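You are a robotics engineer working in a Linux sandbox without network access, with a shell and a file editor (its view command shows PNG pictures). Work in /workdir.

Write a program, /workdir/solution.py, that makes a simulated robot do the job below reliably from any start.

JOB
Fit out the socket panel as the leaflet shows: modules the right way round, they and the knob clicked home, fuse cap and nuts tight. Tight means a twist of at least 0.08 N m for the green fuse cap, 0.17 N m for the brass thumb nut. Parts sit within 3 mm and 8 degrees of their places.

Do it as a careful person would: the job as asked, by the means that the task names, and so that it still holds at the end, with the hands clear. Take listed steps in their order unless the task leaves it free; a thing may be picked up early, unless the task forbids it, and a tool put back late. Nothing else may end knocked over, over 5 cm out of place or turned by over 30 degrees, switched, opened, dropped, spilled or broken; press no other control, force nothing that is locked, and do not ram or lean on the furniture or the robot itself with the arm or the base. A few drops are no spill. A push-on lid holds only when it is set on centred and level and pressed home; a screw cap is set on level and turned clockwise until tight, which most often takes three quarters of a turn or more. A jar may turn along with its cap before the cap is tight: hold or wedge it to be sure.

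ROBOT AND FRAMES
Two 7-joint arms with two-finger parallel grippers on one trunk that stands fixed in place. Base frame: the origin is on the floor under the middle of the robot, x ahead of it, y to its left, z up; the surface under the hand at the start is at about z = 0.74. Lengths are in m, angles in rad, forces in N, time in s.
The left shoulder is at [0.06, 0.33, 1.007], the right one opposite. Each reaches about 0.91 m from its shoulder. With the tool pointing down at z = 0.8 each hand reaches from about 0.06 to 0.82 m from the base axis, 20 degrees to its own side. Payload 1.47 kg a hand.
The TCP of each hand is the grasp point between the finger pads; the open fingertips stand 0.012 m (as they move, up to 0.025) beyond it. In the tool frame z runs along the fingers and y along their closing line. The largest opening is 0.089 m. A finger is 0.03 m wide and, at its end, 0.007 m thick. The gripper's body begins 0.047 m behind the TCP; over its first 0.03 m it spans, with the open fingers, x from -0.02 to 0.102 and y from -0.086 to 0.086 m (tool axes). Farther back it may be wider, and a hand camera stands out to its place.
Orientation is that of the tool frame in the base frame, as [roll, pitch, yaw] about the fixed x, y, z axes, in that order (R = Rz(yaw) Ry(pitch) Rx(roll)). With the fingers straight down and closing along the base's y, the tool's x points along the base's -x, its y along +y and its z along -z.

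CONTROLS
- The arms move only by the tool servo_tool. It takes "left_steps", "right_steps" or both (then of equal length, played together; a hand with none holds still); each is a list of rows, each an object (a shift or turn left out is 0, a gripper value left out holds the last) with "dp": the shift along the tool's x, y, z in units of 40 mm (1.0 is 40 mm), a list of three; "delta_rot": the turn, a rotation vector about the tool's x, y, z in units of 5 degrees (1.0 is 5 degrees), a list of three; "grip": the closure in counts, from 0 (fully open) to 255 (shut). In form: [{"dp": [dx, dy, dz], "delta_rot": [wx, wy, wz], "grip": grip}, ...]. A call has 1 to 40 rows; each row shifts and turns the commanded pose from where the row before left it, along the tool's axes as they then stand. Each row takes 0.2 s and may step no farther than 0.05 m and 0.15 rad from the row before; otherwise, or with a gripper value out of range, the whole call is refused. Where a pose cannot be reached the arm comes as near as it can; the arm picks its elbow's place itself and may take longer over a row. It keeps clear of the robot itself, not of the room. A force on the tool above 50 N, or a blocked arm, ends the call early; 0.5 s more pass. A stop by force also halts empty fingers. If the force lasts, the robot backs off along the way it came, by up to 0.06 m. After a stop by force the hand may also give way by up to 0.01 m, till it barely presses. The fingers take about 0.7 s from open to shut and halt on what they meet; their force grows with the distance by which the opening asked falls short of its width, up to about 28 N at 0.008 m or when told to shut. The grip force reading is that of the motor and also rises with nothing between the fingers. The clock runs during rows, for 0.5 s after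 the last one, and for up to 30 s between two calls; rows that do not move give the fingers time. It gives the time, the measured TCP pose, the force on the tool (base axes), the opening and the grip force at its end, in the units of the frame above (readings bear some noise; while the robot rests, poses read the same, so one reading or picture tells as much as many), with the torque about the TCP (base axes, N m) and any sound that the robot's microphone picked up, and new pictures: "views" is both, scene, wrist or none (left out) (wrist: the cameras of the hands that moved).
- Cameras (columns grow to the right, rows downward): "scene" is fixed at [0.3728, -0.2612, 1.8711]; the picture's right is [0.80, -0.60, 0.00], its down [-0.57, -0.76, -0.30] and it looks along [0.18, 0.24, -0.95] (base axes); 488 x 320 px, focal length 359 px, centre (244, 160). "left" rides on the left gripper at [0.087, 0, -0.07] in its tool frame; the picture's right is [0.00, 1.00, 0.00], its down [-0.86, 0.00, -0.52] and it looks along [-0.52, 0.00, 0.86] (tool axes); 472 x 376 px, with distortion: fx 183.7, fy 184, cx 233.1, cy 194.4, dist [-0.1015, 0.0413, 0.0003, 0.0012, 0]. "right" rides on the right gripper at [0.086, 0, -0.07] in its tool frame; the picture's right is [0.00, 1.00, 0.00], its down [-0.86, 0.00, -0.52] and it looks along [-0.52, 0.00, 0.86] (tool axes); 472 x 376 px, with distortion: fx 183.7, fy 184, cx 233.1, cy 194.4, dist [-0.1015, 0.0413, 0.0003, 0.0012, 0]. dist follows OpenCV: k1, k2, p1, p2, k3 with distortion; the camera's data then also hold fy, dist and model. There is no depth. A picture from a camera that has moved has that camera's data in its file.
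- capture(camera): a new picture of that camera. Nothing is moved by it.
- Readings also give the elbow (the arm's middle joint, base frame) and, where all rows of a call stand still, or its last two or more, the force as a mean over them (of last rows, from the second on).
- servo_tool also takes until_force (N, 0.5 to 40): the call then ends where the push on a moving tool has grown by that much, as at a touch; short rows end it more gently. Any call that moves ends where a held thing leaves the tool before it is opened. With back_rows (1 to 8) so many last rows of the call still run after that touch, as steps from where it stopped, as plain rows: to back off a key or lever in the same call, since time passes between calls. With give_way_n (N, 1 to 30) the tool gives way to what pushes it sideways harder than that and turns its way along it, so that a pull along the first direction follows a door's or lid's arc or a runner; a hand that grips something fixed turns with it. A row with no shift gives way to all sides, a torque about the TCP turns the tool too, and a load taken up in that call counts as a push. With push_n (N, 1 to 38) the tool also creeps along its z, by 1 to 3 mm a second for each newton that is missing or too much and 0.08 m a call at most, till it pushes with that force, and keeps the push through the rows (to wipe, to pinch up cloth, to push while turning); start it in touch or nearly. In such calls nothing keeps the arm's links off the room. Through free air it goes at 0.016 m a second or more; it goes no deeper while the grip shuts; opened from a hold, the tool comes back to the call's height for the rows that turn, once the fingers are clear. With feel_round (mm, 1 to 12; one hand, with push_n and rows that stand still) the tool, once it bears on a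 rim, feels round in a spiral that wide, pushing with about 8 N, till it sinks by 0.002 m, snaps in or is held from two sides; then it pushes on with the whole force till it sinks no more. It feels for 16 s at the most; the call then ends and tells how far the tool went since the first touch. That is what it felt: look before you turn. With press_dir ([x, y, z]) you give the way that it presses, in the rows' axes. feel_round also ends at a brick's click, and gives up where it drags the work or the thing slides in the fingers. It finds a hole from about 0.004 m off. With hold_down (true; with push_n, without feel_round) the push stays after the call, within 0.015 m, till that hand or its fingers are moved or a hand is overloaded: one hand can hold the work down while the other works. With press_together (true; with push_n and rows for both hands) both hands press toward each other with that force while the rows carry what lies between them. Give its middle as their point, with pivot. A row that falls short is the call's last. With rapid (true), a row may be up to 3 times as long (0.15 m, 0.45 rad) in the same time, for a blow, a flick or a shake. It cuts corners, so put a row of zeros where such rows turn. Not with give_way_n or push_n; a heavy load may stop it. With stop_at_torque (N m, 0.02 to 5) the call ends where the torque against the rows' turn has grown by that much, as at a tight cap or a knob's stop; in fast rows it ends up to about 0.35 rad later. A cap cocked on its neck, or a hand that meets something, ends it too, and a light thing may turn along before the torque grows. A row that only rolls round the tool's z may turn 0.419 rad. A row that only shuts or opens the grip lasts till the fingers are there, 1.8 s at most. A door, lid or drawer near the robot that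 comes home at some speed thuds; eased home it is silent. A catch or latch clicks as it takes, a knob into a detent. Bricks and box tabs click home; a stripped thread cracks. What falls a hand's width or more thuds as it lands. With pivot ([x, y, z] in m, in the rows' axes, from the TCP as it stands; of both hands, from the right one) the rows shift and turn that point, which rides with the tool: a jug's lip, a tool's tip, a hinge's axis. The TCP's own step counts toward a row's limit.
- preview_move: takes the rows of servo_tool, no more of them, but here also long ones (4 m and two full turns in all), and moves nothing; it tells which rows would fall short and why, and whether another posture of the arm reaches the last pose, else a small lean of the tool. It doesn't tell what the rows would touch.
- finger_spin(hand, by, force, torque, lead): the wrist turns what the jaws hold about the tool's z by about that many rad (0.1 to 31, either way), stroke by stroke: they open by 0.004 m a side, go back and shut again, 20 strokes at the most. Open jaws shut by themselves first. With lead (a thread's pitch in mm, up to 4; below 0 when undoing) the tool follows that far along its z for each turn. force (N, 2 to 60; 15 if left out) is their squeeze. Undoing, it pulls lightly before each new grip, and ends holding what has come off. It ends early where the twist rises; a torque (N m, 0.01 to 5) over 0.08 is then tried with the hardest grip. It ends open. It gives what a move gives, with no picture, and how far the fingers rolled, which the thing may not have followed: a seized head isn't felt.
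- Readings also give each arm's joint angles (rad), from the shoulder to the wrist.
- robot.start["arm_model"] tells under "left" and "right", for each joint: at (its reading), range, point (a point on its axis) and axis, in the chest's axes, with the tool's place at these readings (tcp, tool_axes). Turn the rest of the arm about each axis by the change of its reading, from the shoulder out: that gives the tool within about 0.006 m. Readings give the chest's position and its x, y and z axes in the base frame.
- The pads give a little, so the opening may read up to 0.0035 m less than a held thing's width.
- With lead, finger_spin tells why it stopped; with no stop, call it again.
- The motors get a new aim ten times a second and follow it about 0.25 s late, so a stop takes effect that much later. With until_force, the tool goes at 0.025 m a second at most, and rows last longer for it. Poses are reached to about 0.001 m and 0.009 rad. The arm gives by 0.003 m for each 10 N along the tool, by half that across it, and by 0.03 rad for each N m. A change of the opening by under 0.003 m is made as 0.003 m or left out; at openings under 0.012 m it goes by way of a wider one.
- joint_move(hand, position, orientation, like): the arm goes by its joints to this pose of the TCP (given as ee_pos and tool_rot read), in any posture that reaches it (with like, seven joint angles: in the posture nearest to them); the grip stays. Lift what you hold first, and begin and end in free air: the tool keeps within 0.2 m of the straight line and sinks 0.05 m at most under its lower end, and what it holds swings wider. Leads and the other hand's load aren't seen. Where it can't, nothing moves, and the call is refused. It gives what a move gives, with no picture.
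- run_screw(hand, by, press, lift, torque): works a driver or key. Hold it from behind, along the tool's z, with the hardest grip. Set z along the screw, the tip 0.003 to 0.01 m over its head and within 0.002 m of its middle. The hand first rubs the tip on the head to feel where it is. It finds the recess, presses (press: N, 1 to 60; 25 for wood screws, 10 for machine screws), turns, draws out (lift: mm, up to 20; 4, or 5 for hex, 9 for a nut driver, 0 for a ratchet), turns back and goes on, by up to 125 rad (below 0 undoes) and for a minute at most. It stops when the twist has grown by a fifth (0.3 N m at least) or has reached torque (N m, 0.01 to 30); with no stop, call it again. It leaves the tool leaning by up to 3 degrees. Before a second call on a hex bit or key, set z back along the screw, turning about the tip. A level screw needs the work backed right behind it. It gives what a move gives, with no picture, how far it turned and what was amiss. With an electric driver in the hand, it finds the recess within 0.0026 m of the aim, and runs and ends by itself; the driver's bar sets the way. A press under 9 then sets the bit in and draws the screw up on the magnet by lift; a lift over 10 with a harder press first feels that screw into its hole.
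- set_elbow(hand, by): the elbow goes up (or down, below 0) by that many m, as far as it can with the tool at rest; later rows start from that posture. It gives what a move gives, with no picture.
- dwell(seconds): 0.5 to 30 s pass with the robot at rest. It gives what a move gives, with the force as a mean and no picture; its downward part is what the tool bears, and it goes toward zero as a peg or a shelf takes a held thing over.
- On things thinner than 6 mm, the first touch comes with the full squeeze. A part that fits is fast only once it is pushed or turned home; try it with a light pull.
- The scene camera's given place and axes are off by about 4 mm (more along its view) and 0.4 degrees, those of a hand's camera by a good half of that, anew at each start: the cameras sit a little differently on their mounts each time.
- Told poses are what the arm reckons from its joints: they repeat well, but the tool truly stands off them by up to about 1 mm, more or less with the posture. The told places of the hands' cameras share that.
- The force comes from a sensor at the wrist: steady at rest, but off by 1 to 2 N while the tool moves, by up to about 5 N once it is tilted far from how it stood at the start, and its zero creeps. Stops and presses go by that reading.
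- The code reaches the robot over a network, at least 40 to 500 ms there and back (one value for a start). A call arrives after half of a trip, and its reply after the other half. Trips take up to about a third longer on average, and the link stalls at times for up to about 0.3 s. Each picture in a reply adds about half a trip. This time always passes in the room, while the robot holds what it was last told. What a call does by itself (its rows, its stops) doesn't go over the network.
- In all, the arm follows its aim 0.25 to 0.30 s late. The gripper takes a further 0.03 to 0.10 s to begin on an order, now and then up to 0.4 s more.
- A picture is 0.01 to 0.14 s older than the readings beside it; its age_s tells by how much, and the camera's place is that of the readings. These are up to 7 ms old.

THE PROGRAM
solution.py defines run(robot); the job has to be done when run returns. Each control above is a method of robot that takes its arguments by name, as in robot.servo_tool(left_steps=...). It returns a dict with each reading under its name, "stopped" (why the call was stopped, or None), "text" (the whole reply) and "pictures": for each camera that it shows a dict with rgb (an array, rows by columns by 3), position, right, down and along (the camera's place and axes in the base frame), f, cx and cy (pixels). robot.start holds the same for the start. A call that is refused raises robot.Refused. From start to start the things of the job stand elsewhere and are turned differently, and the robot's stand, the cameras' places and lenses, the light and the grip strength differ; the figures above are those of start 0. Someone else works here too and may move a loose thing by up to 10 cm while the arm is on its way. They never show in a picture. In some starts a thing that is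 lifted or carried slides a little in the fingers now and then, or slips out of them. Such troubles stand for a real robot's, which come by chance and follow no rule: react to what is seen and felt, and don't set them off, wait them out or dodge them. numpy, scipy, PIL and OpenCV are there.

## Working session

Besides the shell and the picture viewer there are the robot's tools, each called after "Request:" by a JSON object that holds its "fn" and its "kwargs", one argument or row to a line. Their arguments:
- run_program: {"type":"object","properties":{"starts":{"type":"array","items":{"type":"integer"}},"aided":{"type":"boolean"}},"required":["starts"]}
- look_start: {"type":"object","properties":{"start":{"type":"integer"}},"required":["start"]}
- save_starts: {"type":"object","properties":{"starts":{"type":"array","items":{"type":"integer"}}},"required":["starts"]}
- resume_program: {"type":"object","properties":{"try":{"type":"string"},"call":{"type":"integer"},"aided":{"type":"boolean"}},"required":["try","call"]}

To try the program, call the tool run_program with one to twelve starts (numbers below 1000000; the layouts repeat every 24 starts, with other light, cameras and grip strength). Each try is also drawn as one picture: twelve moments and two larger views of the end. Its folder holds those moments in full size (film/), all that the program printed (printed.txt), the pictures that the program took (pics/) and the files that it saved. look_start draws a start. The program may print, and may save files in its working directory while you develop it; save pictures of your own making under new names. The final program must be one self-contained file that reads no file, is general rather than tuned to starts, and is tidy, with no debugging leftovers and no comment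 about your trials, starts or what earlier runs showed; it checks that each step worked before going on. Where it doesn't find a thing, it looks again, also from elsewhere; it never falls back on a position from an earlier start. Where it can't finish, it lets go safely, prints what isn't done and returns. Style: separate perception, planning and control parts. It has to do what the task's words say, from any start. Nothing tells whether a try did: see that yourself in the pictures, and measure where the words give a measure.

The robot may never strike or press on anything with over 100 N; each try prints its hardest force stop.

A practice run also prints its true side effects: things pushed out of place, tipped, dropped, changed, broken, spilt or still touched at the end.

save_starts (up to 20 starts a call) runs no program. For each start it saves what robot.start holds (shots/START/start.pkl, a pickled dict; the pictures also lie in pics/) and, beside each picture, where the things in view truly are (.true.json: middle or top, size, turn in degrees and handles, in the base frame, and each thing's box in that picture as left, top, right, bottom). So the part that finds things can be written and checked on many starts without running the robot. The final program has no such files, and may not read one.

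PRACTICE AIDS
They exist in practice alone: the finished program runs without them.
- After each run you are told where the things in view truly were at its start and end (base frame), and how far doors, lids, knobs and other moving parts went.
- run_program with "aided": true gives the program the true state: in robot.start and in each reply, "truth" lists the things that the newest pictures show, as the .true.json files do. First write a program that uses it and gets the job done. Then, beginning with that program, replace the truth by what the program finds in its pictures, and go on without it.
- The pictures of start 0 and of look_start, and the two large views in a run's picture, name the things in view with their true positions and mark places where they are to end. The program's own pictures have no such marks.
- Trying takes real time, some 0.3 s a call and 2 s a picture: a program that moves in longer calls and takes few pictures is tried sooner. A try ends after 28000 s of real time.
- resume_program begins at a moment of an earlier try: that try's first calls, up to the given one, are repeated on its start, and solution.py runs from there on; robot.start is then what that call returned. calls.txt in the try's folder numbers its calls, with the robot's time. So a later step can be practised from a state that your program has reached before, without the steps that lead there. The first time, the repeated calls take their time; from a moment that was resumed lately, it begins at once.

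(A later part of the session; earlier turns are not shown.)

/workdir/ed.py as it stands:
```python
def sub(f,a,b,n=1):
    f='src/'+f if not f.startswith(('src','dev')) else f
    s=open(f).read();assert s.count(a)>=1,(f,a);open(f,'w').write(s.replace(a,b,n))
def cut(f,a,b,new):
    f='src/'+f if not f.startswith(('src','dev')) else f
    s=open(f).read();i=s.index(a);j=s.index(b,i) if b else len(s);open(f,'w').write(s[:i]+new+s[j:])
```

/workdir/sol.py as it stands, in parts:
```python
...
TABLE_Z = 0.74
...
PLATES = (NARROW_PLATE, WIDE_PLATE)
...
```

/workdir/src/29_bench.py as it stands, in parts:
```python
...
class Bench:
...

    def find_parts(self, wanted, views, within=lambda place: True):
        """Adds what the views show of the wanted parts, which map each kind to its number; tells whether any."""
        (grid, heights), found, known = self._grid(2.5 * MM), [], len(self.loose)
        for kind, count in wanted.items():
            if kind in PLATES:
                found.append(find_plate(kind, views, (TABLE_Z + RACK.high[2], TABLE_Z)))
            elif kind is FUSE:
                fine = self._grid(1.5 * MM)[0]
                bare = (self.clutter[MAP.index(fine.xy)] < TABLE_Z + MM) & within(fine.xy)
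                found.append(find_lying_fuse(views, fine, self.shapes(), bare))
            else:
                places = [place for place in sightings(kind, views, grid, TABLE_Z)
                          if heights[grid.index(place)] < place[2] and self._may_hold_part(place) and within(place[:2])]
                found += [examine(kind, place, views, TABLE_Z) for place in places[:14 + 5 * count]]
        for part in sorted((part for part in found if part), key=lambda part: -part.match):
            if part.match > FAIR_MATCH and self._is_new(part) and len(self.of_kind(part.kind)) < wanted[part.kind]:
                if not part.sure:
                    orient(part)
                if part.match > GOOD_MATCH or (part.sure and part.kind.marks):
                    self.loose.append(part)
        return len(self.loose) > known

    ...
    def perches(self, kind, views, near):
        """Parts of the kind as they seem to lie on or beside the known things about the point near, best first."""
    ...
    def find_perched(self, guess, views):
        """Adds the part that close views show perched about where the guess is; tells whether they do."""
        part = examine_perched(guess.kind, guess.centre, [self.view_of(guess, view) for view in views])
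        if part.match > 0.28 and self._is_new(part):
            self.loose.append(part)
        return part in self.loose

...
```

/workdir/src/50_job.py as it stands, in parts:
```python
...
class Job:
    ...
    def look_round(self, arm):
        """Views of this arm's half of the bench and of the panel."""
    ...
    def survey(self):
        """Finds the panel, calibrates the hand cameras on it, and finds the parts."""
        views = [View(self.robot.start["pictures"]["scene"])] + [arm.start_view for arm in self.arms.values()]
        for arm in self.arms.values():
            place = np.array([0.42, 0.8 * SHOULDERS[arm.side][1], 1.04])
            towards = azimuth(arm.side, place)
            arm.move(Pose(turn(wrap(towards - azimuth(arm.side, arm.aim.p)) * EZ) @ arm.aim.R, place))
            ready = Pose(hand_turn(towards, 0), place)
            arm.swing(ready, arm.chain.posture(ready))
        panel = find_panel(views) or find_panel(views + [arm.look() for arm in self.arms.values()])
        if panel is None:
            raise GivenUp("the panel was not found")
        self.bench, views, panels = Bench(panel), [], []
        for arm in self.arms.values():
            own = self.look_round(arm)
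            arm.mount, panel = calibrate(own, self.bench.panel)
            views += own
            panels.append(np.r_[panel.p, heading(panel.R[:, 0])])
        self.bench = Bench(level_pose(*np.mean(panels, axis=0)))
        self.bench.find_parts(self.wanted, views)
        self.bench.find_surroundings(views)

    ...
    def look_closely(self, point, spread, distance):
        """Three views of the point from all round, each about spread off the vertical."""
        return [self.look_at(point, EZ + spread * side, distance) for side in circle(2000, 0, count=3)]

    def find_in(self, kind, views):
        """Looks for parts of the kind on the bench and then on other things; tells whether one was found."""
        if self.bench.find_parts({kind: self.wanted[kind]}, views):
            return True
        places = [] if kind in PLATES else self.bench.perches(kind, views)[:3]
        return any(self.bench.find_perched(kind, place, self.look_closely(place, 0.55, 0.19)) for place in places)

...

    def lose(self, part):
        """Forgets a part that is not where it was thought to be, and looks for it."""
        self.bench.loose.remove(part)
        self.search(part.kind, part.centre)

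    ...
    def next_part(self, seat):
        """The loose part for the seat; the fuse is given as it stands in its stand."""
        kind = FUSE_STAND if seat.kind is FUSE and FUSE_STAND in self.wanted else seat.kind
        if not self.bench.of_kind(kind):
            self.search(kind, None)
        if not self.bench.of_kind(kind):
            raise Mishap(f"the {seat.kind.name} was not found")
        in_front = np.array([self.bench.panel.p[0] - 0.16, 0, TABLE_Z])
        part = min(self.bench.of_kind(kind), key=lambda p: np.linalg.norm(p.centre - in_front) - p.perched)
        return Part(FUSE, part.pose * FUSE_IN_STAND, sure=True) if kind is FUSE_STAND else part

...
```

```bash
cd /workdir && cat src/10_head.py src/20_view.py src/25_panel.py
```

```text
"""Fits out the socket panel as its leaflet shows.

The file has five parts: the shapes of the things, perception, planning, control, and the job itself.
Lengths are in metres. A thing's own frame has its origin in the middle of its foot and z up; on the
panel, x points to the row of wide bays and y to the end with the fuse holder. The mark of a module
lies on its own +x side, so a fitted module has the axes of the panel.
"""
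import copy
from dataclasses import dataclass, field

import cv2
import numpy as np
from scipy import ndimage
from scipy.optimize import least_squares
from scipy.spatial import ConvexHull
from scipy.spatial.transform import Rotation

MM = 0.001
DEG = np.pi / 180
EX, EY, EZ = np.eye(3)
TABLE_Z = 0.74


# ======================================================================================================
# Geometry and shapes
# ======================================================================================================

def unit(v):
    v = np.asarray(v, float)
    return v / np.maximum(np.linalg.norm(v, axis=-1, keepdims=True), 1e-12)


def wrap(angle):
    return (angle + np.pi) % (2 * np.pi) - np.pi


def turn(vector):
    """The rotation matrix of a rotation vector."""
    return cv2.Rodrigues(np.asarray(vector, float))[0]


def turn_vector(matrix):
    return Rotation.from_matrix(matrix).as_rotvec()


def turn_onto(a, b):
    """The smallest rotation that takes direction a onto direction b."""
    axis = np.cross(a, b)
    return turn(unit(axis) * np.arctan2(np.linalg.norm(axis), a @ b))


def angle_between(a, b):
    return float(np.arccos(np.clip(unit(a) @ unit(b), -1, 1)))


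def heading(v):
    return float(np.arctan2(v[1], v[0]))


class Pose:
    """A rigid transform: rotation matrix R and position p."""

    def __init__(self, R=None, p=(0, 0, 0)):
        self.R = np.eye(3) if R is None else np.asarray(R, float)
        self.p = np.asarray(p, float)

    def __call__(self, points):
        return np.asarray(points, float) @ self.R.T + self.p

    def __mul__(self, other):
        return Pose(self.R @ other.R, self(other.p))

    def inverse(self):
        return Pose(self.R.T, -self.R.T @ self.p)

    def shifted(self, by):
        return Pose(self.R, self.p + by)

    def turned(self, R, about):
        return Pose(R @ self.R, about + R @ (self.p - about))


def level_pose(x, y, z, yaw=0.0):
    return Pose(turn(yaw * EZ), (x, y, z))


class Solid:
    """A convex body, given by its corners."""

    def __init__(self, corners):
        self.corners = np.asarray(corners, float)
        self.hull = ConvexHull(self.corners)
        self.planes = np.unique(self.hull.equations.round(7), axis=0)

    def creases(self):
        """Yields the ends of each edge and the normals of the two faces that meet in it."""
        hull = self.hull
        for face, neighbours in enumerate(hull.neighbors):
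            for k, other in enumerate(neighbours):
                normals = hull.equations[[face, other], :3]
                if other > face and normals[0] @ normals[1] < 0.9999:
                    yield self.corners[np.delete(hull.simplices[face], k)], normals

    def hides(self, points, eye):
        """Which of the points the body hides from the eye."""
        depth = points @ self.planes[:, :3].T + self.planes[:, 3] + 0.3 * MM
        rate = (eye - points) @ self.planes[:, :3].T
        cross = -depth / np.where(np.abs(rate) < 1e-9, 1e-9, rate)
        enters = np.where(rate < 0, cross, 0).max(axis=1)
        leaves = np.where(rate >= 0, cross, 1).min(axis=1)
        return np.maximum(enters, 0) < np.minimum(leaves, 1)


def rectangle(size_x, size_y, z, x=0.0, y=0.0):
    """The corners of a level rectangle, anticlockwise; sizes are given in mm, as in all shapes."""
    signs = [(1, 1), (-1, 1), (-1, -1), (1, -1)]
    return np.array([(x + a * size_x / 2, y + b * size_y / 2, z) for a, b in signs]) * MM


def circle(diameter, z, x=0.0, y=0.0, count=24):
    a = np.arange(count) * 2 * np.pi / count
    return np.stack([x + diameter / 2 * np.cos(a), y + diameter / 2 * np.sin(a), np.full(count, z)], axis=1) * MM


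def block(size_x, size_y, low, high, x=0.0, y=0.0):
    return Solid(np.vstack([rectangle(size_x, size_y, z, x, y) for z in (low, high)]))


def cylinder(diameter, low, high, x=0.0, y=0.0):
    return Solid(np.vstack([circle(diameter, z, x, y) for z in (low, high)]))


def surface_points(solids, spacing):
    """Points all over the faces of the solids."""
    points = []
    for solid in solids:
        for a, b, c in solid.corners[solid.hull.simplices]:
            count = int(max(np.linalg.norm(b - a), np.linalg.norm(c - a), np.linalg.norm(c - b)) / spacing) + 1
            i, j = np.triu_indices(count + 1)
            points.append(a + np.outer(j - i, b - a) / count + np.outer(i, c - a) / count)
    points = np.vstack(points)
    return points[np.unique(np.rint(points / spacing * 1.5), axis=0, return_index=True)[1]]


class Shape:
    """Convex solids, with outlines drawn on their upper faces, as the points along their edges.

    An outline is a loop of corners and a shade: -1 where its inside is darker than what surrounds it,
    +1 where it is lighter, 0 where either may be.
    """

    def __init__(self, solids, outlines=(), spacing=2.5 * MM, edges=None):
        self.solids = list(solids)
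        self.corners = np.vstack([solid.corners for solid in self.solids])
        self.low, self.high = self.corners.min(axis=0), self.corners.max(axis=0)
        self.centre = (self.low + self.high) / 2
        if edges is None:
            rows = []
            for solid in self.solids:
                for ends, normals in solid.creases():
                    rows += self._sample(ends, normals, 0, spacing)
            for loop, shade in outlines:
                for ends in zip(loop, np.roll(loop, -1, axis=0)):
                    rows += self._sample(ends, (EZ, EZ), shade, spacing)
            edges = [np.array(column) for column in zip(*rows)]
        self.points, self.along, self.face_a, self.face_b, self.shade = edges
        bend = (self.face_a * self.face_b).sum(axis=1)
        self.rounded = (bend > 0.9) & (bend < 0.99999)

    @staticmethod
    def _sample(ends, normals, shade, spacing):
        a, b = ends
        count = max(1, round(np.linalg.norm(b - a) / spacing))
        return [(a + (b - a) * (k + 0.5) / count, unit(b - a), *normals, shade) for k in range(count)]

    @classmethod
    def joined(cls, members, near, radius):
        """One shape of several shapes at their poses, with only the edges within radius of a point."""
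        solids = [Solid(pose(solid.corners)) for shape, pose in members for solid in shape.solids]
        edges = [(pose(s.points), s.along @ pose.R.T, s.face_a @ pose.R.T, s.face_b @ pose.R.T, s.shade)
                 for s, pose in members]
        edges = [np.concatenate(column) for column in zip(*edges)]
        keep = np.linalg.norm(edges[0] - near, axis=1) < radius
        return cls(solids, edges=[column[keep] for column in edges])

    def seen_from(self, eye):
        """The indices of the edge points that show from the eye, which is given in the shape's frame."""
        sight = unit(eye - self.points)
        a, b = (sight * self.face_a).sum(axis=1), (sight * self.face_b).sum(axis=1)
        index = np.flatnonzero(np.where(self.rounded, a * b < 0, np.maximum(a, b) > 0.12))
        if len(self.solids) > 1:
            for solid in self.solids:
                index = index[~solid.hides(self.points[index], eye)]
        return index


# ======================================================================================================
# Perception
# ======================================================================================================

HAND_ROW = 328  # below this row a hand camera sees only the gripper's body


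def sample(image, pixels):
    """The image's values at the pixels, interpolated; zero outside of it."""
    flat = np.ascontiguousarray(pixels, np.float32).reshape(-1, 2)
    count = len(flat)
    padded = np.zeros((count // 1024 + 1, 1024, 2), np.float32)
    padded.reshape(-1, 2)[:count] = flat
    values = cv2.remap(image, padded, None, cv2.INTER_LINEAR).reshape(-1, *image.shape[2:])
    return values[:count].reshape(pixels.shape[:-1] + image.shape[2:])


class View:
    """A picture with its camera. The mount is the camera's error of place and axes, in its own frame."""

    def __init__(self, picture, mount=None, tool=None, opening=None):
        u, _, vt = np.linalg.svd(np.column_stack([picture[k] for k in ("right", "down", "along")]))
        self.told = Pose(u @ vt, picture["position"])
        self.focal = np.array([picture["f"], picture.get("fy", picture["f"])], float)
        self.middle = np.array([picture["cx"], picture["cy"]], float) - 0.5
        self.dist = np.asarray(picture.get("dist", np.zeros(5)), float)
        self.image = np.asarray(picture["rgb"], np.float32)
        self.fingers = [] if tool is None else [(solid, tool) for solid in finger_solids(opening)]
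        self.tool, self.screens = tool, self.fingers
        self.set_mount(np.zeros(6) if mount is None else mount)
        smooth = cv2.GaussianBlur(self.image, (0, 0), 0.6)
        self.slope_u = cv2.Scharr(smooth, -1, 1, 0) / 32
        self.slope_v = cv2.Scharr(smooth, -1, 0, 1) / 32
        self.noise = float(np.percentile(np.sqrt((self.slope_u ** 2 + self.slope_v ** 2).mean(axis=2)), 40))
        self._ridges = self._colours = self._open = None

    def set_mount(self, mount):
        self.pose = self.told * Pose(turn(mount[3:]), mount[:3])
        self.eye = self.pose.p

    def project(self, points):
        local = (np.asarray(points, float) - self.eye) @ self.pose.R
        depth = np.maximum(local[..., 2], 1e-3)
        x, y = np.clip(local[..., 0] / depth, -3, 3), np.clip(local[..., 1] / depth, -3, 3)
        k1, k2, p1, p2, k3 = self.dist
        r2 = x * x + y * y
        radial = 1 + r2 * (k1 + r2 * (k2 + r2 * k3))
        bent = np.stack([x * radial + 2 * p1 * x * y + p2 * (r2 + 2 * x * x),
                         y * radial + 2 * p2 * x * y + p1 * (r2 + 2 * y * y)], axis=-1)
        return self.middle + self.focal * bent

    def outline(self, points):
        return cv2.convexHull(np.rint(self.project(points)).astype(np.int32))

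    def covered_by(self, shapes, margin):
        """An image that tells where the shapes show at their poses, or within margin pixels."""
        covered = np.zeros(self.image.shape[:2], np.uint8)
        for shape, pose in shapes:
            for solid in shape.solids:
                cv2.fillConvexPoly(covered, self.outline(pose(solid.corners)), 1)
        return cv2.dilate(covered, np.ones((2 * margin + 1,) * 2, np.uint8)) > 0

    def pixel_size(self, points):
        return np.linalg.norm(points - self.eye, axis=-1) / self.focal[0]

    def inside(self, pixels, border=3):
        height, width = self.image.shape[:2]
        u, v = pixels[..., 0], pixels[..., 1]
        return (u > border) & (v > border) & (u < width - 1 - border) & (v < height - 1 - border)

    def behind(self, shapes):
        """The same view, knowing that these shapes at their poses hide what lies behind them."""
        view = copy.copy(self)
        view.screens = self.screens + [(solid, pose) for shape, pose in shapes for solid in shape.solids]
        return view

    def shows(self, points, pixels):
        """Which of the points are in the picture and not hidden by the camera's own hand or a known thing."""
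        shown = self.inside(pixels)
        if self.tool is not None:
            shown &= pixels[..., 1] < HAND_ROW
        for solid, pose in self.screens:
            back = pose.inverse()
            shown &= ~solid.hides(back(points), back(self.eye))
        return shown

    def open_area(self):
        """An image that is 1 where the camera's own hand does not cover the picture."""
        if self._open is None:
            self._open = np.ones(self.image.shape[:2], np.float32)
            if self.tool is not None:
                self._open[HAND_ROW:] = 0
                for solid, pose in self.fingers:
                    cv2.fillConvexPoly(self._open, self.outline(pose(solid.corners)), 0)
                self._open = cv2.erode(self._open, np.ones((13, 13), np.uint8))
        return self._open

    def colours(self, evened=False):
        """The picture in units of the bench top's colour; if evened, with the soft shadows on it taken out."""
        if self._colours is None:
            pixels = self.project(Grid(15 * MM, (0.3, -0.45), (0.85, 0.5)).at_height(TABLE_Z))
            values = sample(self.image, pixels)[sample(self.open_area(), pixels) > 0.99]
            if len(values) < 20:
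                values = self.image[::8, ::8].reshape(-1, 3)
            low, high = np.percentile(values.mean(axis=1), [55, 90])
            bench = np.median(values[(values.mean(axis=1) >= low) & (values.mean(axis=1) <= high)], axis=0)
            colours = self.image / np.maximum(bench, 1)
            light = colours.mean(axis=2)
            bare = (np.ptp(colours, axis=2) < 0.13 * light) & (light > 0.6) & (light < 1.12) & (self.open_area() > 0)
            share, shade = (cv2.GaussianBlur(np.float32(a), (0, 0), 20) for a in (bare, bare * light))
            self._colours = colours, (share + 0.1) / (shade + 0.095)
        colours, gain = self._colours
        return colours * gain[..., None] if evened else colours

    def ridges(self, soft):
        """The structure tensor of the picture, scaled to about 1 on the crest of every clear edge."""
        if self._ridges is None:
            u, v = self.slope_u, self.slope_v
            tensor = np.dstack([(u * u).mean(axis=2), (u * v).mean(axis=2), (v * v).mean(axis=2)])
            peak = cv2.dilate(tensor[..., 0] + tensor[..., 2], np.ones((3, 3), np.uint8))
            tensor /= (peak + (2.2 * self.noise) ** 2)[..., None]
            self._ridges = tensor, cv2.GaussianBlur(tensor, (0, 0), 0.8)
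        return self._ridges[soft]

    def edge_strength(self, pixels, normals, soft=False):
        tensor = sample(self.ridges(soft), pixels)
        a, b = normals[..., 0], normals[..., 1]
        return tensor[..., 0] * a * a + 2 * tensor[..., 1] * a * b + tensor[..., 2] * b * b

    def nearest_edges(self, pixels, normals, shade, reach):
        """For each pixel, how far along its normal the best fitting edge lies, and how clear that is."""
        steps = np.arange(-np.ceil(2 * reach) - 1, np.ceil(2 * reach) + 2) / 2
        line = pixels[:, None] + steps[:, None] * normals[:, None]
        slope = (sample(self.slope_u, line) * normals[:, None, :1]
                 + sample(self.slope_v, line) * normals[:, None, 1:])
        size = np.sqrt((slope ** 2).mean(axis=2))
        size[slope.mean(axis=2) * shade[:, None] < 0] = 0
        before, here, after = size[:, :-2], size[:, 1:-1], size[:, 2:]
        clear = here ** 2 / (here ** 2 + (3 * self.noise) ** 2) * ((here >= before) & (here > after))
        merit = clear * (here / (here.max(axis=1, keepdims=True) + 1e-6)) ** 0.3
        merit *= np.exp(-0.5 * (steps[1:-1] / reach) ** 2)
        pick = np.arange(len(pixels)), merit.argmax(axis=1)
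        curve = np.minimum(before[pick] - 2 * here[pick] + after[pick], -1e-6)
        offset = steps[1:-1][pick[1]] + np.clip(0.25 * (before[pick] - after[pick]) / curve, -0.25, 0.25)
        return offset, clear[pick]


def edges_in_view(shape, pose, view):
    """The shape's edge points that the view shows: their places, pixels, normals in the picture and shades."""
    index = shape.seen_from(pose.inverse()(view.eye))
    points = pose(shape.points[index])
    pixels = view.project(points)
    shown = view.shows(points, pixels)
    index, points, pixels = index[shown], points[shown], pixels[shown]
    along = unit(view.project(points + 0.2 * MM * shape.along[index] @ pose.R.T) - pixels)
    return points, pixels, np.stack([along[:, 1], -along[:, 0]], axis=1), shape.shade[index]


def slide_search(shape, pose, views, radius, step=2 * MM, ways=(EX, EY)):
    """Slides the pose along the ways, by up to radius; gives the best match of edges and the pose where it is."""
    shifts = np.mgrid[(slice(-radius, radius + 1e-6, step),) * len(ways)].reshape(len(ways), -1).T
    shifts = shifts[np.linalg.norm(shifts, axis=1) <= radius * 1.1]
    total, count = np.zeros(len(shifts)), 3
    for view in views:
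        points, pixels, normals, _ = edges_in_view(shape, pose, view)
        if len(points):
            rate = np.stack([view.project(points + MM * way) - pixels for way in ways]) / MM
            total += view.edge_strength(pixels + np.tensordot(shifts, rate, 1), normals, soft=True).sum(axis=1)
            count += len(points)
    return total.max() / count, pose.shifted(shifts[total.argmax()] @ np.array(ways))


def fit_pose(shape, pose, views, spread, reaches=(3, 2, 1.5, 1.2), axes=np.eye(3)):
    """Moves the pose until the shape's edges lie on those of the views.

    spread is how far the pose may be off, in three shifts and three turns along the given axes.
    """
    moved = np.zeros(6)
    for reach in reaches:
        centre = pose(shape.centre)
        matrix, vector = np.diag(1 / np.square(spread)), -moved / np.square(spread)
        for view in views:
            points, pixels, normals, shade = edges_in_view(shape, pose, view)
            if len(points) == 0:
                continue
            offset, clear = view.nearest_edges(pixels, normals, shade, reach)
            rate = np.stack([((view.project(points + 0.1 * MM * axis) - pixels) * normals).sum(axis=1)
                             for axis in axes.T], axis=1) / (0.1 * MM)
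            rate = np.hstack([rate, np.cross((points - centre) @ axes, rate)])
            weight = clear / (1 + (offset / (0.5 * reach)) ** 2) ** 2
            matrix = matrix + rate.T @ (rate * weight[:, None])
            vector = vector + rate.T @ (weight * offset)
        step = np.linalg.solve(matrix, vector)
        moved += step
        pose = pose.turned(turn(axes @ step[3:]), centre).shifted(axes @ step[:3])
    return pose


def edge_match(shape, pose, views):
    """The share, from 0 to 1, of the shape's edges that the views bear out."""
    strengths = [view.edge_strength(*edges_in_view(shape, pose, view)[1:3]) for view in views]
    strengths = np.concatenate(strengths + [[]])
    return float(strengths.sum() / (len(strengths) + 3))


class Grid:
    """A level grid over the bench."""

    def __init__(self, cell, low=(0.2, -0.75), high=(1.1, 0.85)):
        self.cell, self.low = cell, np.array(low)
        x, y = np.meshgrid(*(np.arange(a, b, cell) for a, b in zip(low, high)), indexing="ij")
        self.xy = np.dstack([x, y])
        self.shape = x.shape

    def at_height(self, z):
        return np.dstack([self.xy, np.full(self.shape, z)])

    def index(self, points):
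        cells = np.rint((points[..., :2] - self.low) / self.cell).astype(int)
        return np.clip(cells[..., 0], 0, self.shape[0] - 1), np.clip(cells[..., 1], 0, self.shape[1] - 1)

    def outline(self, points):
        """The convex outline of the points, in the form that OpenCV draws with shift=4."""
        cells = (points[:, 1::-1] - self.low[::-1]) / self.cell
        return cv2.convexHull(np.rint(cells * 16).astype(np.int32))


def find_slab(views, kind_of_colour, shape, windows, z):
    """The level pose of the long shape whose top, at height z, stands out most by kind_of_colour(colours)."""
    grid = Grid(3 * MM)
    total, count = np.zeros(grid.shape, np.float32), np.full(grid.shape, 0.3, np.float32)
    for view in views:
        pixels = view.project(grid.at_height(z))
        seen = sample(view.open_area(), pixels) > 0.99
        total += seen * (kind_of_colour(sample(view.colours(), pixels)) - 0.5)
        count += seen
    best = -np.inf, None
    offsets = np.dstack(np.mgrid[-85:86, -85:86]) * grid.cell
    for yaw in np.arange(-35, 35.1, 1.0) * DEG:
        local = offsets @ turn(yaw * EZ)[:2, :2]
        beyond = (np.abs(local) - shape.high[:2]).max(axis=2)
        kernel = (beyond < 0) - 1.0 * ((beyond >= 0) & (beyond < 12 * MM))
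        for loop in windows:
            kernel[((local > loop.min(axis=0)[:2]) & (local < loop.max(axis=0)[:2])).all(axis=2)] = -1
        response = cv2.filter2D((total / count).astype(np.float32), -1, kernel.astype(np.float32))
        at = np.unravel_index(response.argmax(), grid.shape)
        if response[at] > best[0]:
            best = response[at], level_pose(*grid.xy[at], 0, yaw)
    return best[1]


def level_spread(shift, yaw, height=1e-5):
    return np.array([shift, shift, height, 1e-5, 1e-5, yaw])


def settle_slab(shape, rough, views):
    """Fits a long level shape whose pose is known to about 15 mm and 2 degrees."""
    tries = [slide_search(shape, rough.turned(turn(yaw * DEG * EZ), rough.p), views, 16 * MM)
             for yaw in np.arange(-3, 3.1, 0.5)]
    return fit_pose(shape, max(tries, key=lambda t: t[0])[1], views, level_spread(3 * MM, DEG), (3, 2, 2))


def find_panel(views):
    """The panel's pose from views of the whole bench, or None."""
    rough = find_slab(views, lambda c: (c.mean(axis=2) < 0.58) * 1.0, PANEL, (), TABLE_Z + 25 * MM)
    pose = settle_slab(PANEL, rough.shifted(TABLE_Z * EZ), views)
    return pose if edge_match(PANEL, pose, views) > 0.25 else None


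def calibrate(views, panel):
    """Finds the error of a hand camera's mount from views of the panel with the hand turned several ways."""
    panel = settle_slab(PANEL, panel, views)
    state = np.r_[np.zeros(6), panel.p[:2], heading(panel.R[:, 0])]

    def apply(x):
        for view in views:
            view.set_mount(x[:6])
        return level_pose(x[6], x[7], TABLE_Z, x[8])

    def misfit(x):
        pose = apply(x)
        rows = [((view.project(pose(points)) - found) * normals).sum(axis=1) * weight
                for view, points, found, normals, weight in matches]
        return np.concatenate(rows + [x[:3] / (4 * MM), x[3:6] / (0.5 * DEG)])

    for reach in (5, 4, 3, 2, 1.5, 1.5):
        pose, matches = apply(state), []
        for view in views:
            points, pixels, normals, shade = edges_in_view(PANEL, pose, view)
            offset, clear = view.nearest_edges(pixels, normals, shade, reach)
            weight = clear * np.where(shade == 0, 0.4, 1)
            matches.append((view, pose.inverse()(points), pixels + normals * offset[:, None], normals, weight))
        state = least_squares(misfit, state, loss="cauchy", f_scale=reach / 4, x_scale=MM, max_nfev=10).x
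    return state[:6], apply(state)
```

```bash
cd /workdir && cat dev.py exp_drop.py build.sh res.py lg.sh ed.py; ls; ls runs 2>/dev/null | tail -5
```

```text
# ---------------- development hooks ----------------
DEV=dict(go_on=True)
import time as _time, pickle as _pickle, traceback as _tb, builtins as _bi
np.set_printoptions(precision=1,suppress=True,linewidth=200)
_L=open('log.txt','w');_S=dict(n=0,clock=0,truth=[],views=0,t0=_time.time(),elbow=9,job=None)
def log(*a): _bi.print('[%d %.0fs]'%(_S['n'],_S['clock']),*a,file=_L,flush=True)
def print(*a):
    log('PRINT',*a)
    if not a[0].startswith('Trying'): _bi.print('[%d]'%_S['n'],*a)
    else: _S['retries']=_S.get('retries',0)+1
def fp(q): return '(%.1f %.1f %.1f tw%.0f ln%.0f)'%(*(q.p*1000),yaw_of(q)/DEG,np.arcsin(np.clip(q.R[2,0],-1,1))/DEG)
def dp(a,b): return 'd%s r%s'%((a.p-b.p)*1000,(turn_vector(a.R@b.R.T)/DEG).round(2).tolist())
class _Robot:
    def __init__(s,r): s._r=r;s.start=r.start;s.Refused=r.Refused
    def __getattr__(s,name):
        def call(**k):
            try: o=getattr(s._r,name)(**k)
            except s.Refused as e:
                log('REFUSED',name,e,np.degrees(k.get('like',[])).round());raise
            if name=='joint_move' and np.abs(np.array(o[k['hand']+'_joint angles'])-k['like']).max()>.15: log('POSTURE-DIFF',np.degrees(k['like']).round())
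            _S['n']+=1;_S['clock']=o.get('clock',_S['clock'])
            if o.get('truth'): _S['truth']=o['truth']
            if 'right_elbow' in o and o['right_elbow'][0]>.12: _S['elbow']=min(_S['elbow'],o['right_elbow'][1])
            side=k.get('hand') or k.get('camera') or ('left' if 'left_steps' in k else 'right')
            ex=[l for l in o['text'].split('\n') if l and not l.startswith(('left_','right_','chest','clock','left joints','right joints','hardest','stops so far'))];ex=[l.split('; the commanded')[0].replace('the force on the tool changed by as much as was asked','TOUCH').replace('it sank and bears again, or is held from two sides','SANK').replace('tool went since the first touch','went') for l in ex]
            if name!='capture':
                log('   ',name[:5],side[0],len(k.get(side+'_steps',[])),{a:b for a,b in k.items() if 'steps' not in a and a not in('hand','like','orientation','position')} or '','p',np.array(o[side+'_ee_pos'])*1000,'F',np.array(o[side+'_ft_force']),*(['Tz',o[side+'_ft_torque'][2],'G',o[side+'_grip_force']] if 'stop_at_torque' in k else []),'w%.1f'%(o[side+'_gripper_width']*1000),'q',np.round(np.degrees(o[side+'_joint angles'])).astype(int),ex or '')
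            return o
        return call
def _wrap(owner,name,after=None,before=None):
    f=owner[name] if isinstance(owner,dict) else getattr(owner,name)
    def g(*a,**k):
        c=before(*a,**k) if before else None
        r=f(*a,**k)
        if after: after(r,c,*a,**k)
        return r
    if isinstance(owner,dict): owner[name]=g
    else: setattr(owner,name,g)
def _true(c):
    T=[t for t in _S['truth'] if np.linalg.norm(np.array(t['centre'])-c)<.02]
    if not T: return ''
    t=min(T,key=lambda t:np.linalg.norm(np.array(t['centre'])-c));return 'TRUE-err %s yaw %s tilt %s foot %s'%((c-t['centre'])*1000,t['yaw'],t['tilt'],t['foot_top_z'][0])
def _save(r,c,arm):
    r.id=_S['views'];_S['views']+=1;job=_S['job'];log('  view',r.id,arm.side)
    _pickle.dump(dict(pic=dict(rgb=r.image.astype(np.uint8),position=r.told.p,right=r.told.R[:,0],down=r.told.R[:,1],along=r.told.R[:,2],f=r.focal[0],fy=r.focal[1],cx=r.middle[0]+.5,cy=r.middle[1]+.5,dist=r.dist),p=r.tool.p,R=r.tool.R,w=arm.opening,mount=arm.mount,cam=arm.side,truth=_S['truth'],
        panel=job.bench and (job.bench.panel.R,job.bench.panel.p),loose=job.bench and [(p.kind.name,p.pose.R,p.pose.p) for p in job.bench.loose],done=len(job.done)),open('v%03d.pkl'%r.id,'wb'))
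_wrap(Arm,'look',_save)
_wrap(Job,'__init__',lambda r,c,s,robot:_S.update(job=s))
_wrap(Job,'fill',before=lambda s,seat:log('=====',seat,'real %.0f'%(_time.time()-_S['t0'])))
_wrap(Job,'survey',lambda r,c,s:log('SURVEY',s.bench.panel.p*1000,[(a.mount[:3]*1000,a.mount[3:]/DEG) for a in s.arms.values()],len(s.bench.loose),[(p.kind.name,'%.2f'%p.match+('' if p.sure else 'u')+('' if p.upright else 'L'),int(p.centre[0]*100),int(p.centre[1]*100)) for p in s.bench.loose]))
_wrap(Job,'search',lambda r,c,s,kind,near:log('SEARCHED',kind.name,[('%.2f'%p.match,p.centre*1000) for p in s.bench.of_kind(kind)]))
G=globals()
_wrap(G,'plan_move',lambda m,c,part,*a:m and log('PLAN',m.grasp.side,fp(part.pose*m.grasp.hold),'w%.0f/%.0f'%(m.grasp.width*1000,m.grasp.opening*1000),'askew' if m.grasp.askew else '','->',fp(m.end*m.grasp.hold),'SEATS' if m.seats else 'relay','%.2f'%m.cost))
_wrap(G,'find_again',lambda r,c,part,view:log('AGAIN',r,'%.2f/%.2f'%(edge_match(part.kind.body,part.pose,[view]),colour_match(part.kind,part.pose,[view])),dp(part.pose,c),_true(part.pose(part.kind.shape.centre))),lambda part,view:part.pose)
_wrap(G,'orient',lambda r,c,part:_S['job'].bench and part in _S['job'].bench.loose and log('ORIENT',part.sure,part.pose.R[:,2],part.pose.R[:,0]))
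_wrap(G,'find_held',lambda r,c,kind,e,view:log('HELD %.2f'%edge_match(kind.shape,r,[view]),'tool d',view.tool.R.T@(r(kind.body.centre)-e(kind.body.centre))*1000,'r',view.tool.R.T@turn_vector(r.R@e.R.T)/DEG,_true(r(kind.shape.centre))))
_wrap(Bench,'locate_panel',lambda r,c,s,view,near,*a:log('PANEL',(r(near)-s.panel(near))*1000,'%.2f'%(turn_vector(r.R@s.panel.R.T)[2]/DEG)))
_wrap(Arm,'trim',lambda r,c,s,goal,*a,**k:log('TRIM',c,'->',dp(s.pose,goal)),lambda s,goal,*a,**k:dp(s.pose,goal))
_wrap(Job,'stroke',lambda r,c,s,part,grasp,seat,turned,*a:log('STROKE %.2f +%.2f'%(turned,r[0]),r[1]))
_wrap(Job,'offer',lambda r,c,s,part,grasp,*a:log('OFFERED',dp(s.arms[grasp.side].pose,r)))
import io as _io,zlib as _z,base64 as _b64
_NAMED={k:v for k,v in G.items() if isinstance(v,(Kind,Shape))};_NAMED.update({'seat%d'%i:s for i,s in enumerate(LEAFLET)});_NAMED['standbody']=FUSE_STAND.body
_IDS={id(v):k for k,v in _NAMED.items()}
class _P(_pickle.Pickler):
    def persistent_id(s,o):
        if id(o) in _IDS: return _IDS[id(o)]
        if isinstance(o,_Robot): return 'robot'
        if isinstance(o,View): return 'view'
        if isinstance(o,type) and G.get(o.__name__) is o: return 'class:'+o.__name__
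class _U(_pickle.Unpickler):
    def persistent_load(s,k): return s.robot if k=='robot' else None if k=='view' else G[k[6:]] if k.startswith('class:') else _NAMED[k]
def _keep(job):
    f=_io.BytesIO();_P(f,2).dump(job);open('state%02d_%d.bin'%(len(job.done),_S['n']),'wb').write(_z.compress(f.getvalue()))
_fill=Job.fill
def _fill2(s,seat):
    if seat in s.done: return
    try: _keep(s)
    except Exception as e: log('keep failed',repr(e))
    try: _fill(s,seat)
    except GivenUp as e:
        if not DEV.get('go_on'): raise
        print('SKIP',e);_S['skips']=_S.get('skips',0)+1
        if _S['skips']>1: raise
        try: s.recover([])
        except Exception as e: print('recover failed',e)
Job.fill=_fill2
_run=run
def _resume(blob,n):
    def init(s,robot):
        u=_U(_io.BytesIO(_z.decompress(_b64.b64decode(blob))));u.robot=robot;s.__dict__.update(u.load().__dict__);_S.update(job=s,n=n)
        for p in s.bench.loose: p.views=[]
        s.random=np.random.default_rng(0)
    Job.__init__=init;Job.survey=lambda s:None
def run(robot):
    try: _run(_Robot(robot))
    except Exception: print(_tb.format_exc()[-900:])
    _bi.print('done',len(_S['job'].done),'calls',_S['n'],'views',_S['views'],'clock',_S['clock'],'real %.0f'%(_time.time()-_S['t0']),'elbow y',_S['elbow'],'retries',_S.get('retries'))
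_NM={'socket':'socket','charger':'charger','timer':'blue timer','white switch':'white switch','red switch':'red switch','pilot light':'pilot','timer knob':'knob','fuse':'cartridge','fuse cap':'fuse cap','thumb nut':'thumb','narrow plate':'narrow cover','wide plate':'wide cover'}
_rng=np.random.default_rng(DEV.get('seed',0));_D=dict(seat=None,left=0)
_carry=Job.carry
def _carry2(job,part,grasp,end,height,room):
    if _D['left'] and not part.perched and not grasp.askew and part.upright:
        _D['left']-=1;arm=job.arms[grasp.side];seat=_D['seat']
        if part.kind in PLATES: spot=np.array([_rng.uniform(-.08,.12),_rng.uniform(-.02,.02),0])
        elif _rng.random()<.25: spot=np.array([seat.x,seat.y,0])*MM+_rng.normal(0,.004,3)*(1,1,0)
        else: spot=np.array([_rng.uniform(-.075,.075) if _rng.random()<.8 else _rng.uniform(.08,.17),_rng.uniform(-.2,.2),0])
        p=job.bench.panel(spot);held=arm.pose*grasp.hold.inverse()
        goal=arm.aim.shifted(np.r_[p[:2]-held.p[:2],.815+_rng.uniform(0,.02)-held.p[2]])
        if strain(arm.side,goal)<1 and room.crowding(goal,arm.opening+.01,grasp.hold.inverse()(part.kind.skin))<1:
            job.travel(arm,goal,room,load=grasp.hold.inverse()(part.kind.skin))
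            arm.set_opening(arm.opening+.012);arm.set_opening(arm.opening);arm.set_opening(0)
            log('DROPPED',part.kind.name,'at',spot*1000);_D['at']=p
            raise Mishap('dropped on purpose')
        _D['left']+=1
    return _carry(job,part,grasp,end,height,room)
Job.carry=_carry2
def _unknown(job,kind):
    known=[p.centre for p in job.bench.loose if not p.perched]+[(job.bench.panel*pose)(k.body.centre) for k,pose in job.bench.fitted]
    return [t for t in _S['truth'] if _NM.get(kind.name,'?') in t['name'] and all(np.linalg.norm(np.array(t['centre'])-c)>.012 for c in known)]
_wrap(Bench,'perches',lambda r,c,s,kind,views:log('PERCHES',[v.id for v in views],(r[:4]*1000).round().tolist()))
_wrap(G,'examine_perched',lambda r,c,kind,place,views:log('PERCHED %.2f'%r.match,r.centre*1000,'tilt %.0f'%(angle_between(r.pose.R[:,2],EZ)/DEG),_true(r.pose(kind.shape.centre))))
_search=Job.search
def _search2(job,kind,near):
    before=list(job.bench.loose)
    if near is None: return _search(job,kind,near)
    job.find_in(kind,job.look_closely(np.r_[near[:2],TABLE_Z],.35,.27));T=_unknown(job,kind)
    new=[p for p in job.bench.loose if p not in before]
    good=[p for p in new if any(np.linalg.norm(np.array(t['centre'])-p.pose(kind.shape.centre))<.012 for t in _S['truth']+[]) or kind is NUT]
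    log('FOUND',kind.name,[(p.centre*1000,'%.2f'%p.match,p.perched,_true(p.pose(kind.shape.centre))) for p in new],'UNKNOWN',[(t['centre'],t['yaw'],t['tilt']) for t in T])
    if not good:
        job.bench.loose=before
        if not T: return _search(job,kind,None)
        t=min(T,key=lambda t:np.linalg.norm(t['centre']-near));c=np.array(t['centre']);log('MISSED',kind.name,t)
        views=job.look_closely(c,.55,.19)
        if kind in PLATES: part=Part(kind,Pose(turn((t['yaw']+90)*DEG*EZ),c-4*MM*EZ),sure=True,perched=True)
        else: part=examine_perched(kind,c,views)
        job.bench.loose.append(part)
Job.search=_search2
_fill3=Job.fill
def _fill4(job,seat):
    if seat in job.done: return
    _D.update(seat=seat,left=DEV.get('drops',1));_S['skips']=min(_S.get('skips',0),0)
    _fill3(job,seat)
    if seat is LEAFLET[DEV.get('last',19)]: raise GivenUp('end of experiment')
Job.fill=_fill4
#!/bin/sh
cd /workdir; cat src/*.py > sol.py; cp sol.py solution.py
[ "$1" = dev ] && cat dev.py >> solution.py
exit 0
# res.py RUN k : builds a dev solution that resumes before seat k
import sys,glob,base64,os
os.system('./build.sh dev')
f=sorted(glob.glob('runs/%s/state%02d_*.bin'%(sys.argv[1],int(sys.argv[2]))))[0];n=int(f.split('_')[-1][:-4])
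open('solution.py','a').write('\n_resume(%r,%d)\n'%(base64.b64encode(open(f,'rb').read()).decode(),n)+''.join(a+'\n' for a in sys.argv[3:]))
print('resume try',sys.argv[1],'call',n,os.path.getsize('solution.py'))
#!/bin/bash
# lg.sh run [from to] : condensed log
awk -v a=${2:-0} -v b=${3:-99999} '{n=substr($1,2)+0} n>=a && n<=b' runs/$1/log.txt | sed "s/stopped in row \([0-9]*\) ([a-z]* hand)/row\1/; s/.press_dir.: \[[^]]*\], //; s/  */ /g; s/\[ /[/g; s/TRUE-err/T/; s/.hardest press[^']*., //; s/.stops so far[^']*.,* *//; s/servo //; s/^\[\([0-9]*\) [0-9]*s\]/\1/; s/'//g; s/until_force/uf/; s/give_way_n/gw/" | if [ -z "$Q" ]; then sed "s/ q \[[^]]*\]//"; else cat; fi | if [ -z "$ALL" ]; then grep -v "TRIM\|^[0-9]* [lr] [0-9]* p .*w[0-9.]* *$\|^[0-9]* joint . 0 p .*w[0-9.]* *$"; else cat; fi
def sub(f,a,b,n=1):
    f='src/'+f if not f.startswith(('src','dev')) else f
    s=open(f).read();assert s.count(a)>=1,(f,a);open(f,'w').write(s.replace(a,b,n))
def cut(f,a,b,new):
    f='src/'+f if not f.startswith(('src','dev')) else f
    s=open(f).read();i=s.index(a);j=s.index(b,i) if b else len(s);open(f,'w').write(s[:i]+new+s[j:])
build.sh
dbg.py
dev.py
e.py
ed.py
exp_drop.py
exp_flip.py
exp_twist.py
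fitpanel.py
geo.py
lg.sh
lib0.py
log.txt
meas.py
meas2.py
meas3.py
meas4.py
pics
prep.py
res.py
runs
shots
sol.py
solution.py
src
src_015
src_017
src_021
st.py
start0
sv.py
t1.py
t10.py
t2.py
t3.py
t4.py
t5.py
t6.py
t7.py
t8.py
t9.py
tag2.pkl
tag2.py
tagain.py
tbench.py
tdet.py
th.py
tnut.py
tperch.py
tpil.py
tplan.py
tsur.py
up.py
v
018_start5
019_start5
020_start5
021_start5
022_start16
```

```bash
cd /workdir && cat > e.py <<'EOF'
from ed import *
cut('50_job.py','    def find_in(self','    def lose(self','''    def find_in(self, kind, views, near, radius):
        """Looks for parts of the kind about the point near, on the bench and then on other things."""
        if self.bench.find_parts({kind: self.wanted[kind]}, views, near, radius):
            return True
        guesses = [] if kind in PLATES else self.bench.perches(kind, views, near)[:3]
        return any(self.bench.find_perched(guess, self.look_closely(guess.centre, 0.55, 0.19)) for guess in guesses)

    def search(self, kind, near=None):
        """Looks for parts of the kind: first around the point near, then all over the bench."""
        if near is not None:
            near = np.r_[near[:2], TABLE_Z]
            if self.find_in(kind, self.look_closely(near, 0.35, 0.27), near, 0.25):
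                return
        views = [view for arm in self.arms.values() for view in self.look_round(arm)]
        self.find_in(kind, views, self.bench.panel.p if near is None else near, 1.5)

''')
sub('50_job.py','self.search(kind, None)','self.search(kind)')
sub('50_job.py','self.bench.find_parts(self.wanted, views)','self.bench.find_parts(self.wanted, views, self.bench.panel.p, 1.5)')
sub('29_bench.py','''    def find_parts(self, wanted, views, within=lambda place: True):
        """Adds what the views show of the wanted parts, which map each kind to its number; tells whether any."""
''','''    def find_parts(self, wanted, views, near, radius):
        """Adds what the views show of the wanted parts within radius of near; tells whether they show any.

        wanted maps each kind to its number.
        """
        def within(xy):
            return np.linalg.norm(xy - near[:2], axis=-1) < radius

''')
EOF
python e.py && ./build.sh && cat st.py th.py tperch.py dbg.py && grep -n "find_parts" *.py | grep -v "^sol"
```

```text
from dbg import *
import sol,glob,io,zlib,re
G=vars(sol);NAMED={k:v for k,v in G.items() if isinstance(v,(Kind,Shape))};NAMED.update({'seat%d'%i:s for i,s in enumerate(LEAFLET)});NAMED['standbody']=FUSE_STAND.body
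KINDS={k.name:k for k in list(PARTS)+[FUSE]}
class U(pickle.Unpickler):
    def persistent_load(s,k): return None if k in('robot','view') else G[k[6:]] if k.startswith('class:') else NAMED[k]
def job_at(run,call):
    fs=sorted(glob.glob(f'runs/{run}/state*.bin'),key=lambda f:int(f.split('_')[-1][:-4]));f=[f for f in fs if int(f.split('_')[-1][:-4])<=call][-1]
    return U(io.BytesIO(zlib.decompress(open(f,'rb').read()))).load()
def bench_at(run,call,x):
    b=job_at(run,call).bench;b.loose=[Part(KINDS[n],Pose(R,p),sure=True) for n,R,p in x['loose']];return b
def drops(run):
    L=open(f'runs/{run}/log.txt').read().split('\n')
    for i,l in enumerate(L):
        m=re.search(r'^\[(\d+) .*DROPPED (.*) at \[(.*)\]',l)
        if m:
            ids=[int(re.search(r' view (\d+)',q).group(1)) for q in L[i:i+60] if ' view ' in q][:3]
            X=[load(run,'v%03d'%k) for k in ids];b=bench_at(run,int(m.group(1)),X[0])
            yield int(m.group(1)),KINDS[m.group(2)],b,b.panel(np.array(m.group(3).split(),float)*MM),[mkview(x,x['mount']) for x in X],X[-1]['truth'],ids
def terr(part,truth):
    c=part.pose(part.kind.shape.centre);t=min(truth,key=lambda t:np.linalg.norm(t['centre']-c));return '%s %s tilt%d'%(t['name'][:12],((c-t['centre'])*1000).round(),t['tilt'])
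import re,glob,collections,numpy as np
S=collections.defaultdict(list)
for f in sorted(glob.glob('runs/01[5-9]_*/log.txt')+glob.glob('runs/02*_*/log.txt')):
    seat=None;askew=False
    for l in open(f):
        if '=====' in l: seat=l.split('the ')[1].split(' at')[0]
        if 'PLAN' in l: askew='askew' in l;seats='SEATS' in l
        m=re.search(r'view (\d+)',l)
        if m: v=int(m.group(1))
        m=re.search(r'HELD (\S+) tool d \[(.*?)\] r \[(.*?)\] (TRUE-err \[(.*?)\].*tilt (\d+))?',l)
        if m and not askew:
            d=np.array(m.group(2).split(),float);T=np.array(m.group(5).split(),float) if m.group(5) else np.zeros(3)
            S[seat].append(float(m.group(1)))
            if np.linalg.norm(d)>2 or abs(T[2])>2.5 or np.linalg.norm(T[:2])>3.5: print(f[5:-8],v,seat,seats,m.group(1),d,m.group(3),'T',T,m.group(6))
for k,v in S.items(): print(k,len(v),np.percentile(v,[0,10,50,100]).round(2))
from st import *
import sys,time
for run in sys.argv[1:]:
  for call,kind,b,near,views,truth,ids in drops(run):
    if kind in PLATES: continue
    t=time.time();n=len(b.loose)
    r=b.find_parts({kind:9},views,lambda xy:np.linalg.norm(xy-near[:2],axis=-1)<.25)
    print(call,kind.name,ids,'BENCH',[('%.2f'%p.match,terr(p,truth)) for p in b.loose[n:]]);b.loose=b.loose[:n]
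    print('      ',[('%.2f'%p.match,terr(p,truth)) for p in b.perches(kind,views,near)[:3]],'%.0fs'%(time.time()-t),flush=True)
from sol import *
import pickle
def load(run,k): return pickle.load(open(f'runs/{run}/{k}.pkl','rb'))
def mkview(x,mount=None):
    return View(x['pic'],mount,Pose(x['R'],x['p']) if 'p' in x else None,x.get('w'))
def draw(view,items,s=3,box=None,gain=1.4,flip=False):
    im=cv2.convertScaleAbs(cv2.resize(view.image[...,::-1],None,fx=s,fy=s,interpolation=cv2.INTER_CUBIC),alpha=gain)
    for it in items:
        if len(it)==2: px=edges_in_view(it[0],it[1],view)[1]
        else: px=view.project(it[1](it[0].points))
        for u,v in (px+.5)*s: cv2.circle(im,(int(u),int(v)),1 if s>2.5 else 0,(0,0,255),-1)
    if box is not None:
        im=cv2.copyMakeBorder(im,600,600,600,600,0);b=(np.array(box)*s).astype(int)+600;w=int((box[2]-box[0])*s+.01);h=int((box[3]-box[1])*s+.01);im=im[b[1]:b[1]+h,b[0]:b[0]+w]
    return np.ascontiguousarray(im[::-1,::-1] if flip else im)
def around(view,p,r): 
    u,v=np.round(view.project(p)).astype(int);return (u-r,v-r,u+r,v+r)
def tile(ims,cols,out='v/a.png'):
    ims=list(ims)
    while len(ims)%cols: ims.append(ims[0]*0)
    cv2.imwrite(out,np.vstack([np.hstack(ims[j:j+cols]) for j in range(0,len(ims),cols)]))
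def label(im,t): cv2.putText(im,t,(3,14),0,.5,(0,0,0),3);cv2.putText(im,t,(3,14),0,.5,(0,255,255),1);return im

def startviews(i):
    s=pickle.load(open(f'shots/{i}/start.pkl','rb'));V=[View(s['pictures']['scene'])]
    for k in ('left','right'): V.append(View(s['pictures'][k],None,Pose(Rotation.from_euler('xyz',s[k+'_tool_rot']).as_matrix(),s[k+'_ee_pos']),s[k+'_gripper_width']))
    return V
np.set_printoptions(precision=4,suppress=True,linewidth=200)
e.py:4:        if self.bench.find_parts({kind: self.wanted[kind]}, views, near, radius):
e.py:20:sub('50_job.py','self.bench.find_parts(self.wanted, views)','self.bench.find_parts(self.wanted, views, self.bench.panel.p, 1.5)')
e.py:21:sub('29_bench.py','''    def find_parts(self, wanted, views, within=lambda place: True):
e.py:23:''','''    def find_parts(self, wanted, views, near, radius):
t1.py:2:vs,P,T=survey('008_start0');b=Bench(P);b.find_parts({WHITE_SWITCH:4},vs)
t4.py:2:vs,P,T=survey('015_start1');b=Bench(P);b.find_parts(dict(PARTS),vs);b.find_surroundings(vs)
t5.py:4:vs,P,T=survey('017_start15');b=Bench(P);b.find_parts(dict(PARTS),vs);b.find_surroundings(vs)
t9.py:14:    print(vs,b.find_parts({FUSE:1},[V[k] for k in vs]),b.loose[-1].centre,b.loose[-1].match,time.time()-t)
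tbench.py:11:    b=Bench(d['panel']['left']);b.find_parts(W,vs);t1=time.time();b.find_surroundings(vs)
tperch.py:7:    r=b.find_parts({kind:9},views,lambda xy:np.linalg.norm(xy-near[:2],axis=-1)<.25)
tplan.py:9:    b=Bench(P);b.find_parts(dict(PARTS),vs);b.find_surroundings(vs);print(r,len(b.loose))
tsur.py:19:    vs,P,T=survey(r);b=Bench(P);t0=time.time();b.find_parts(dict(PARTS),vs);out=[]
```

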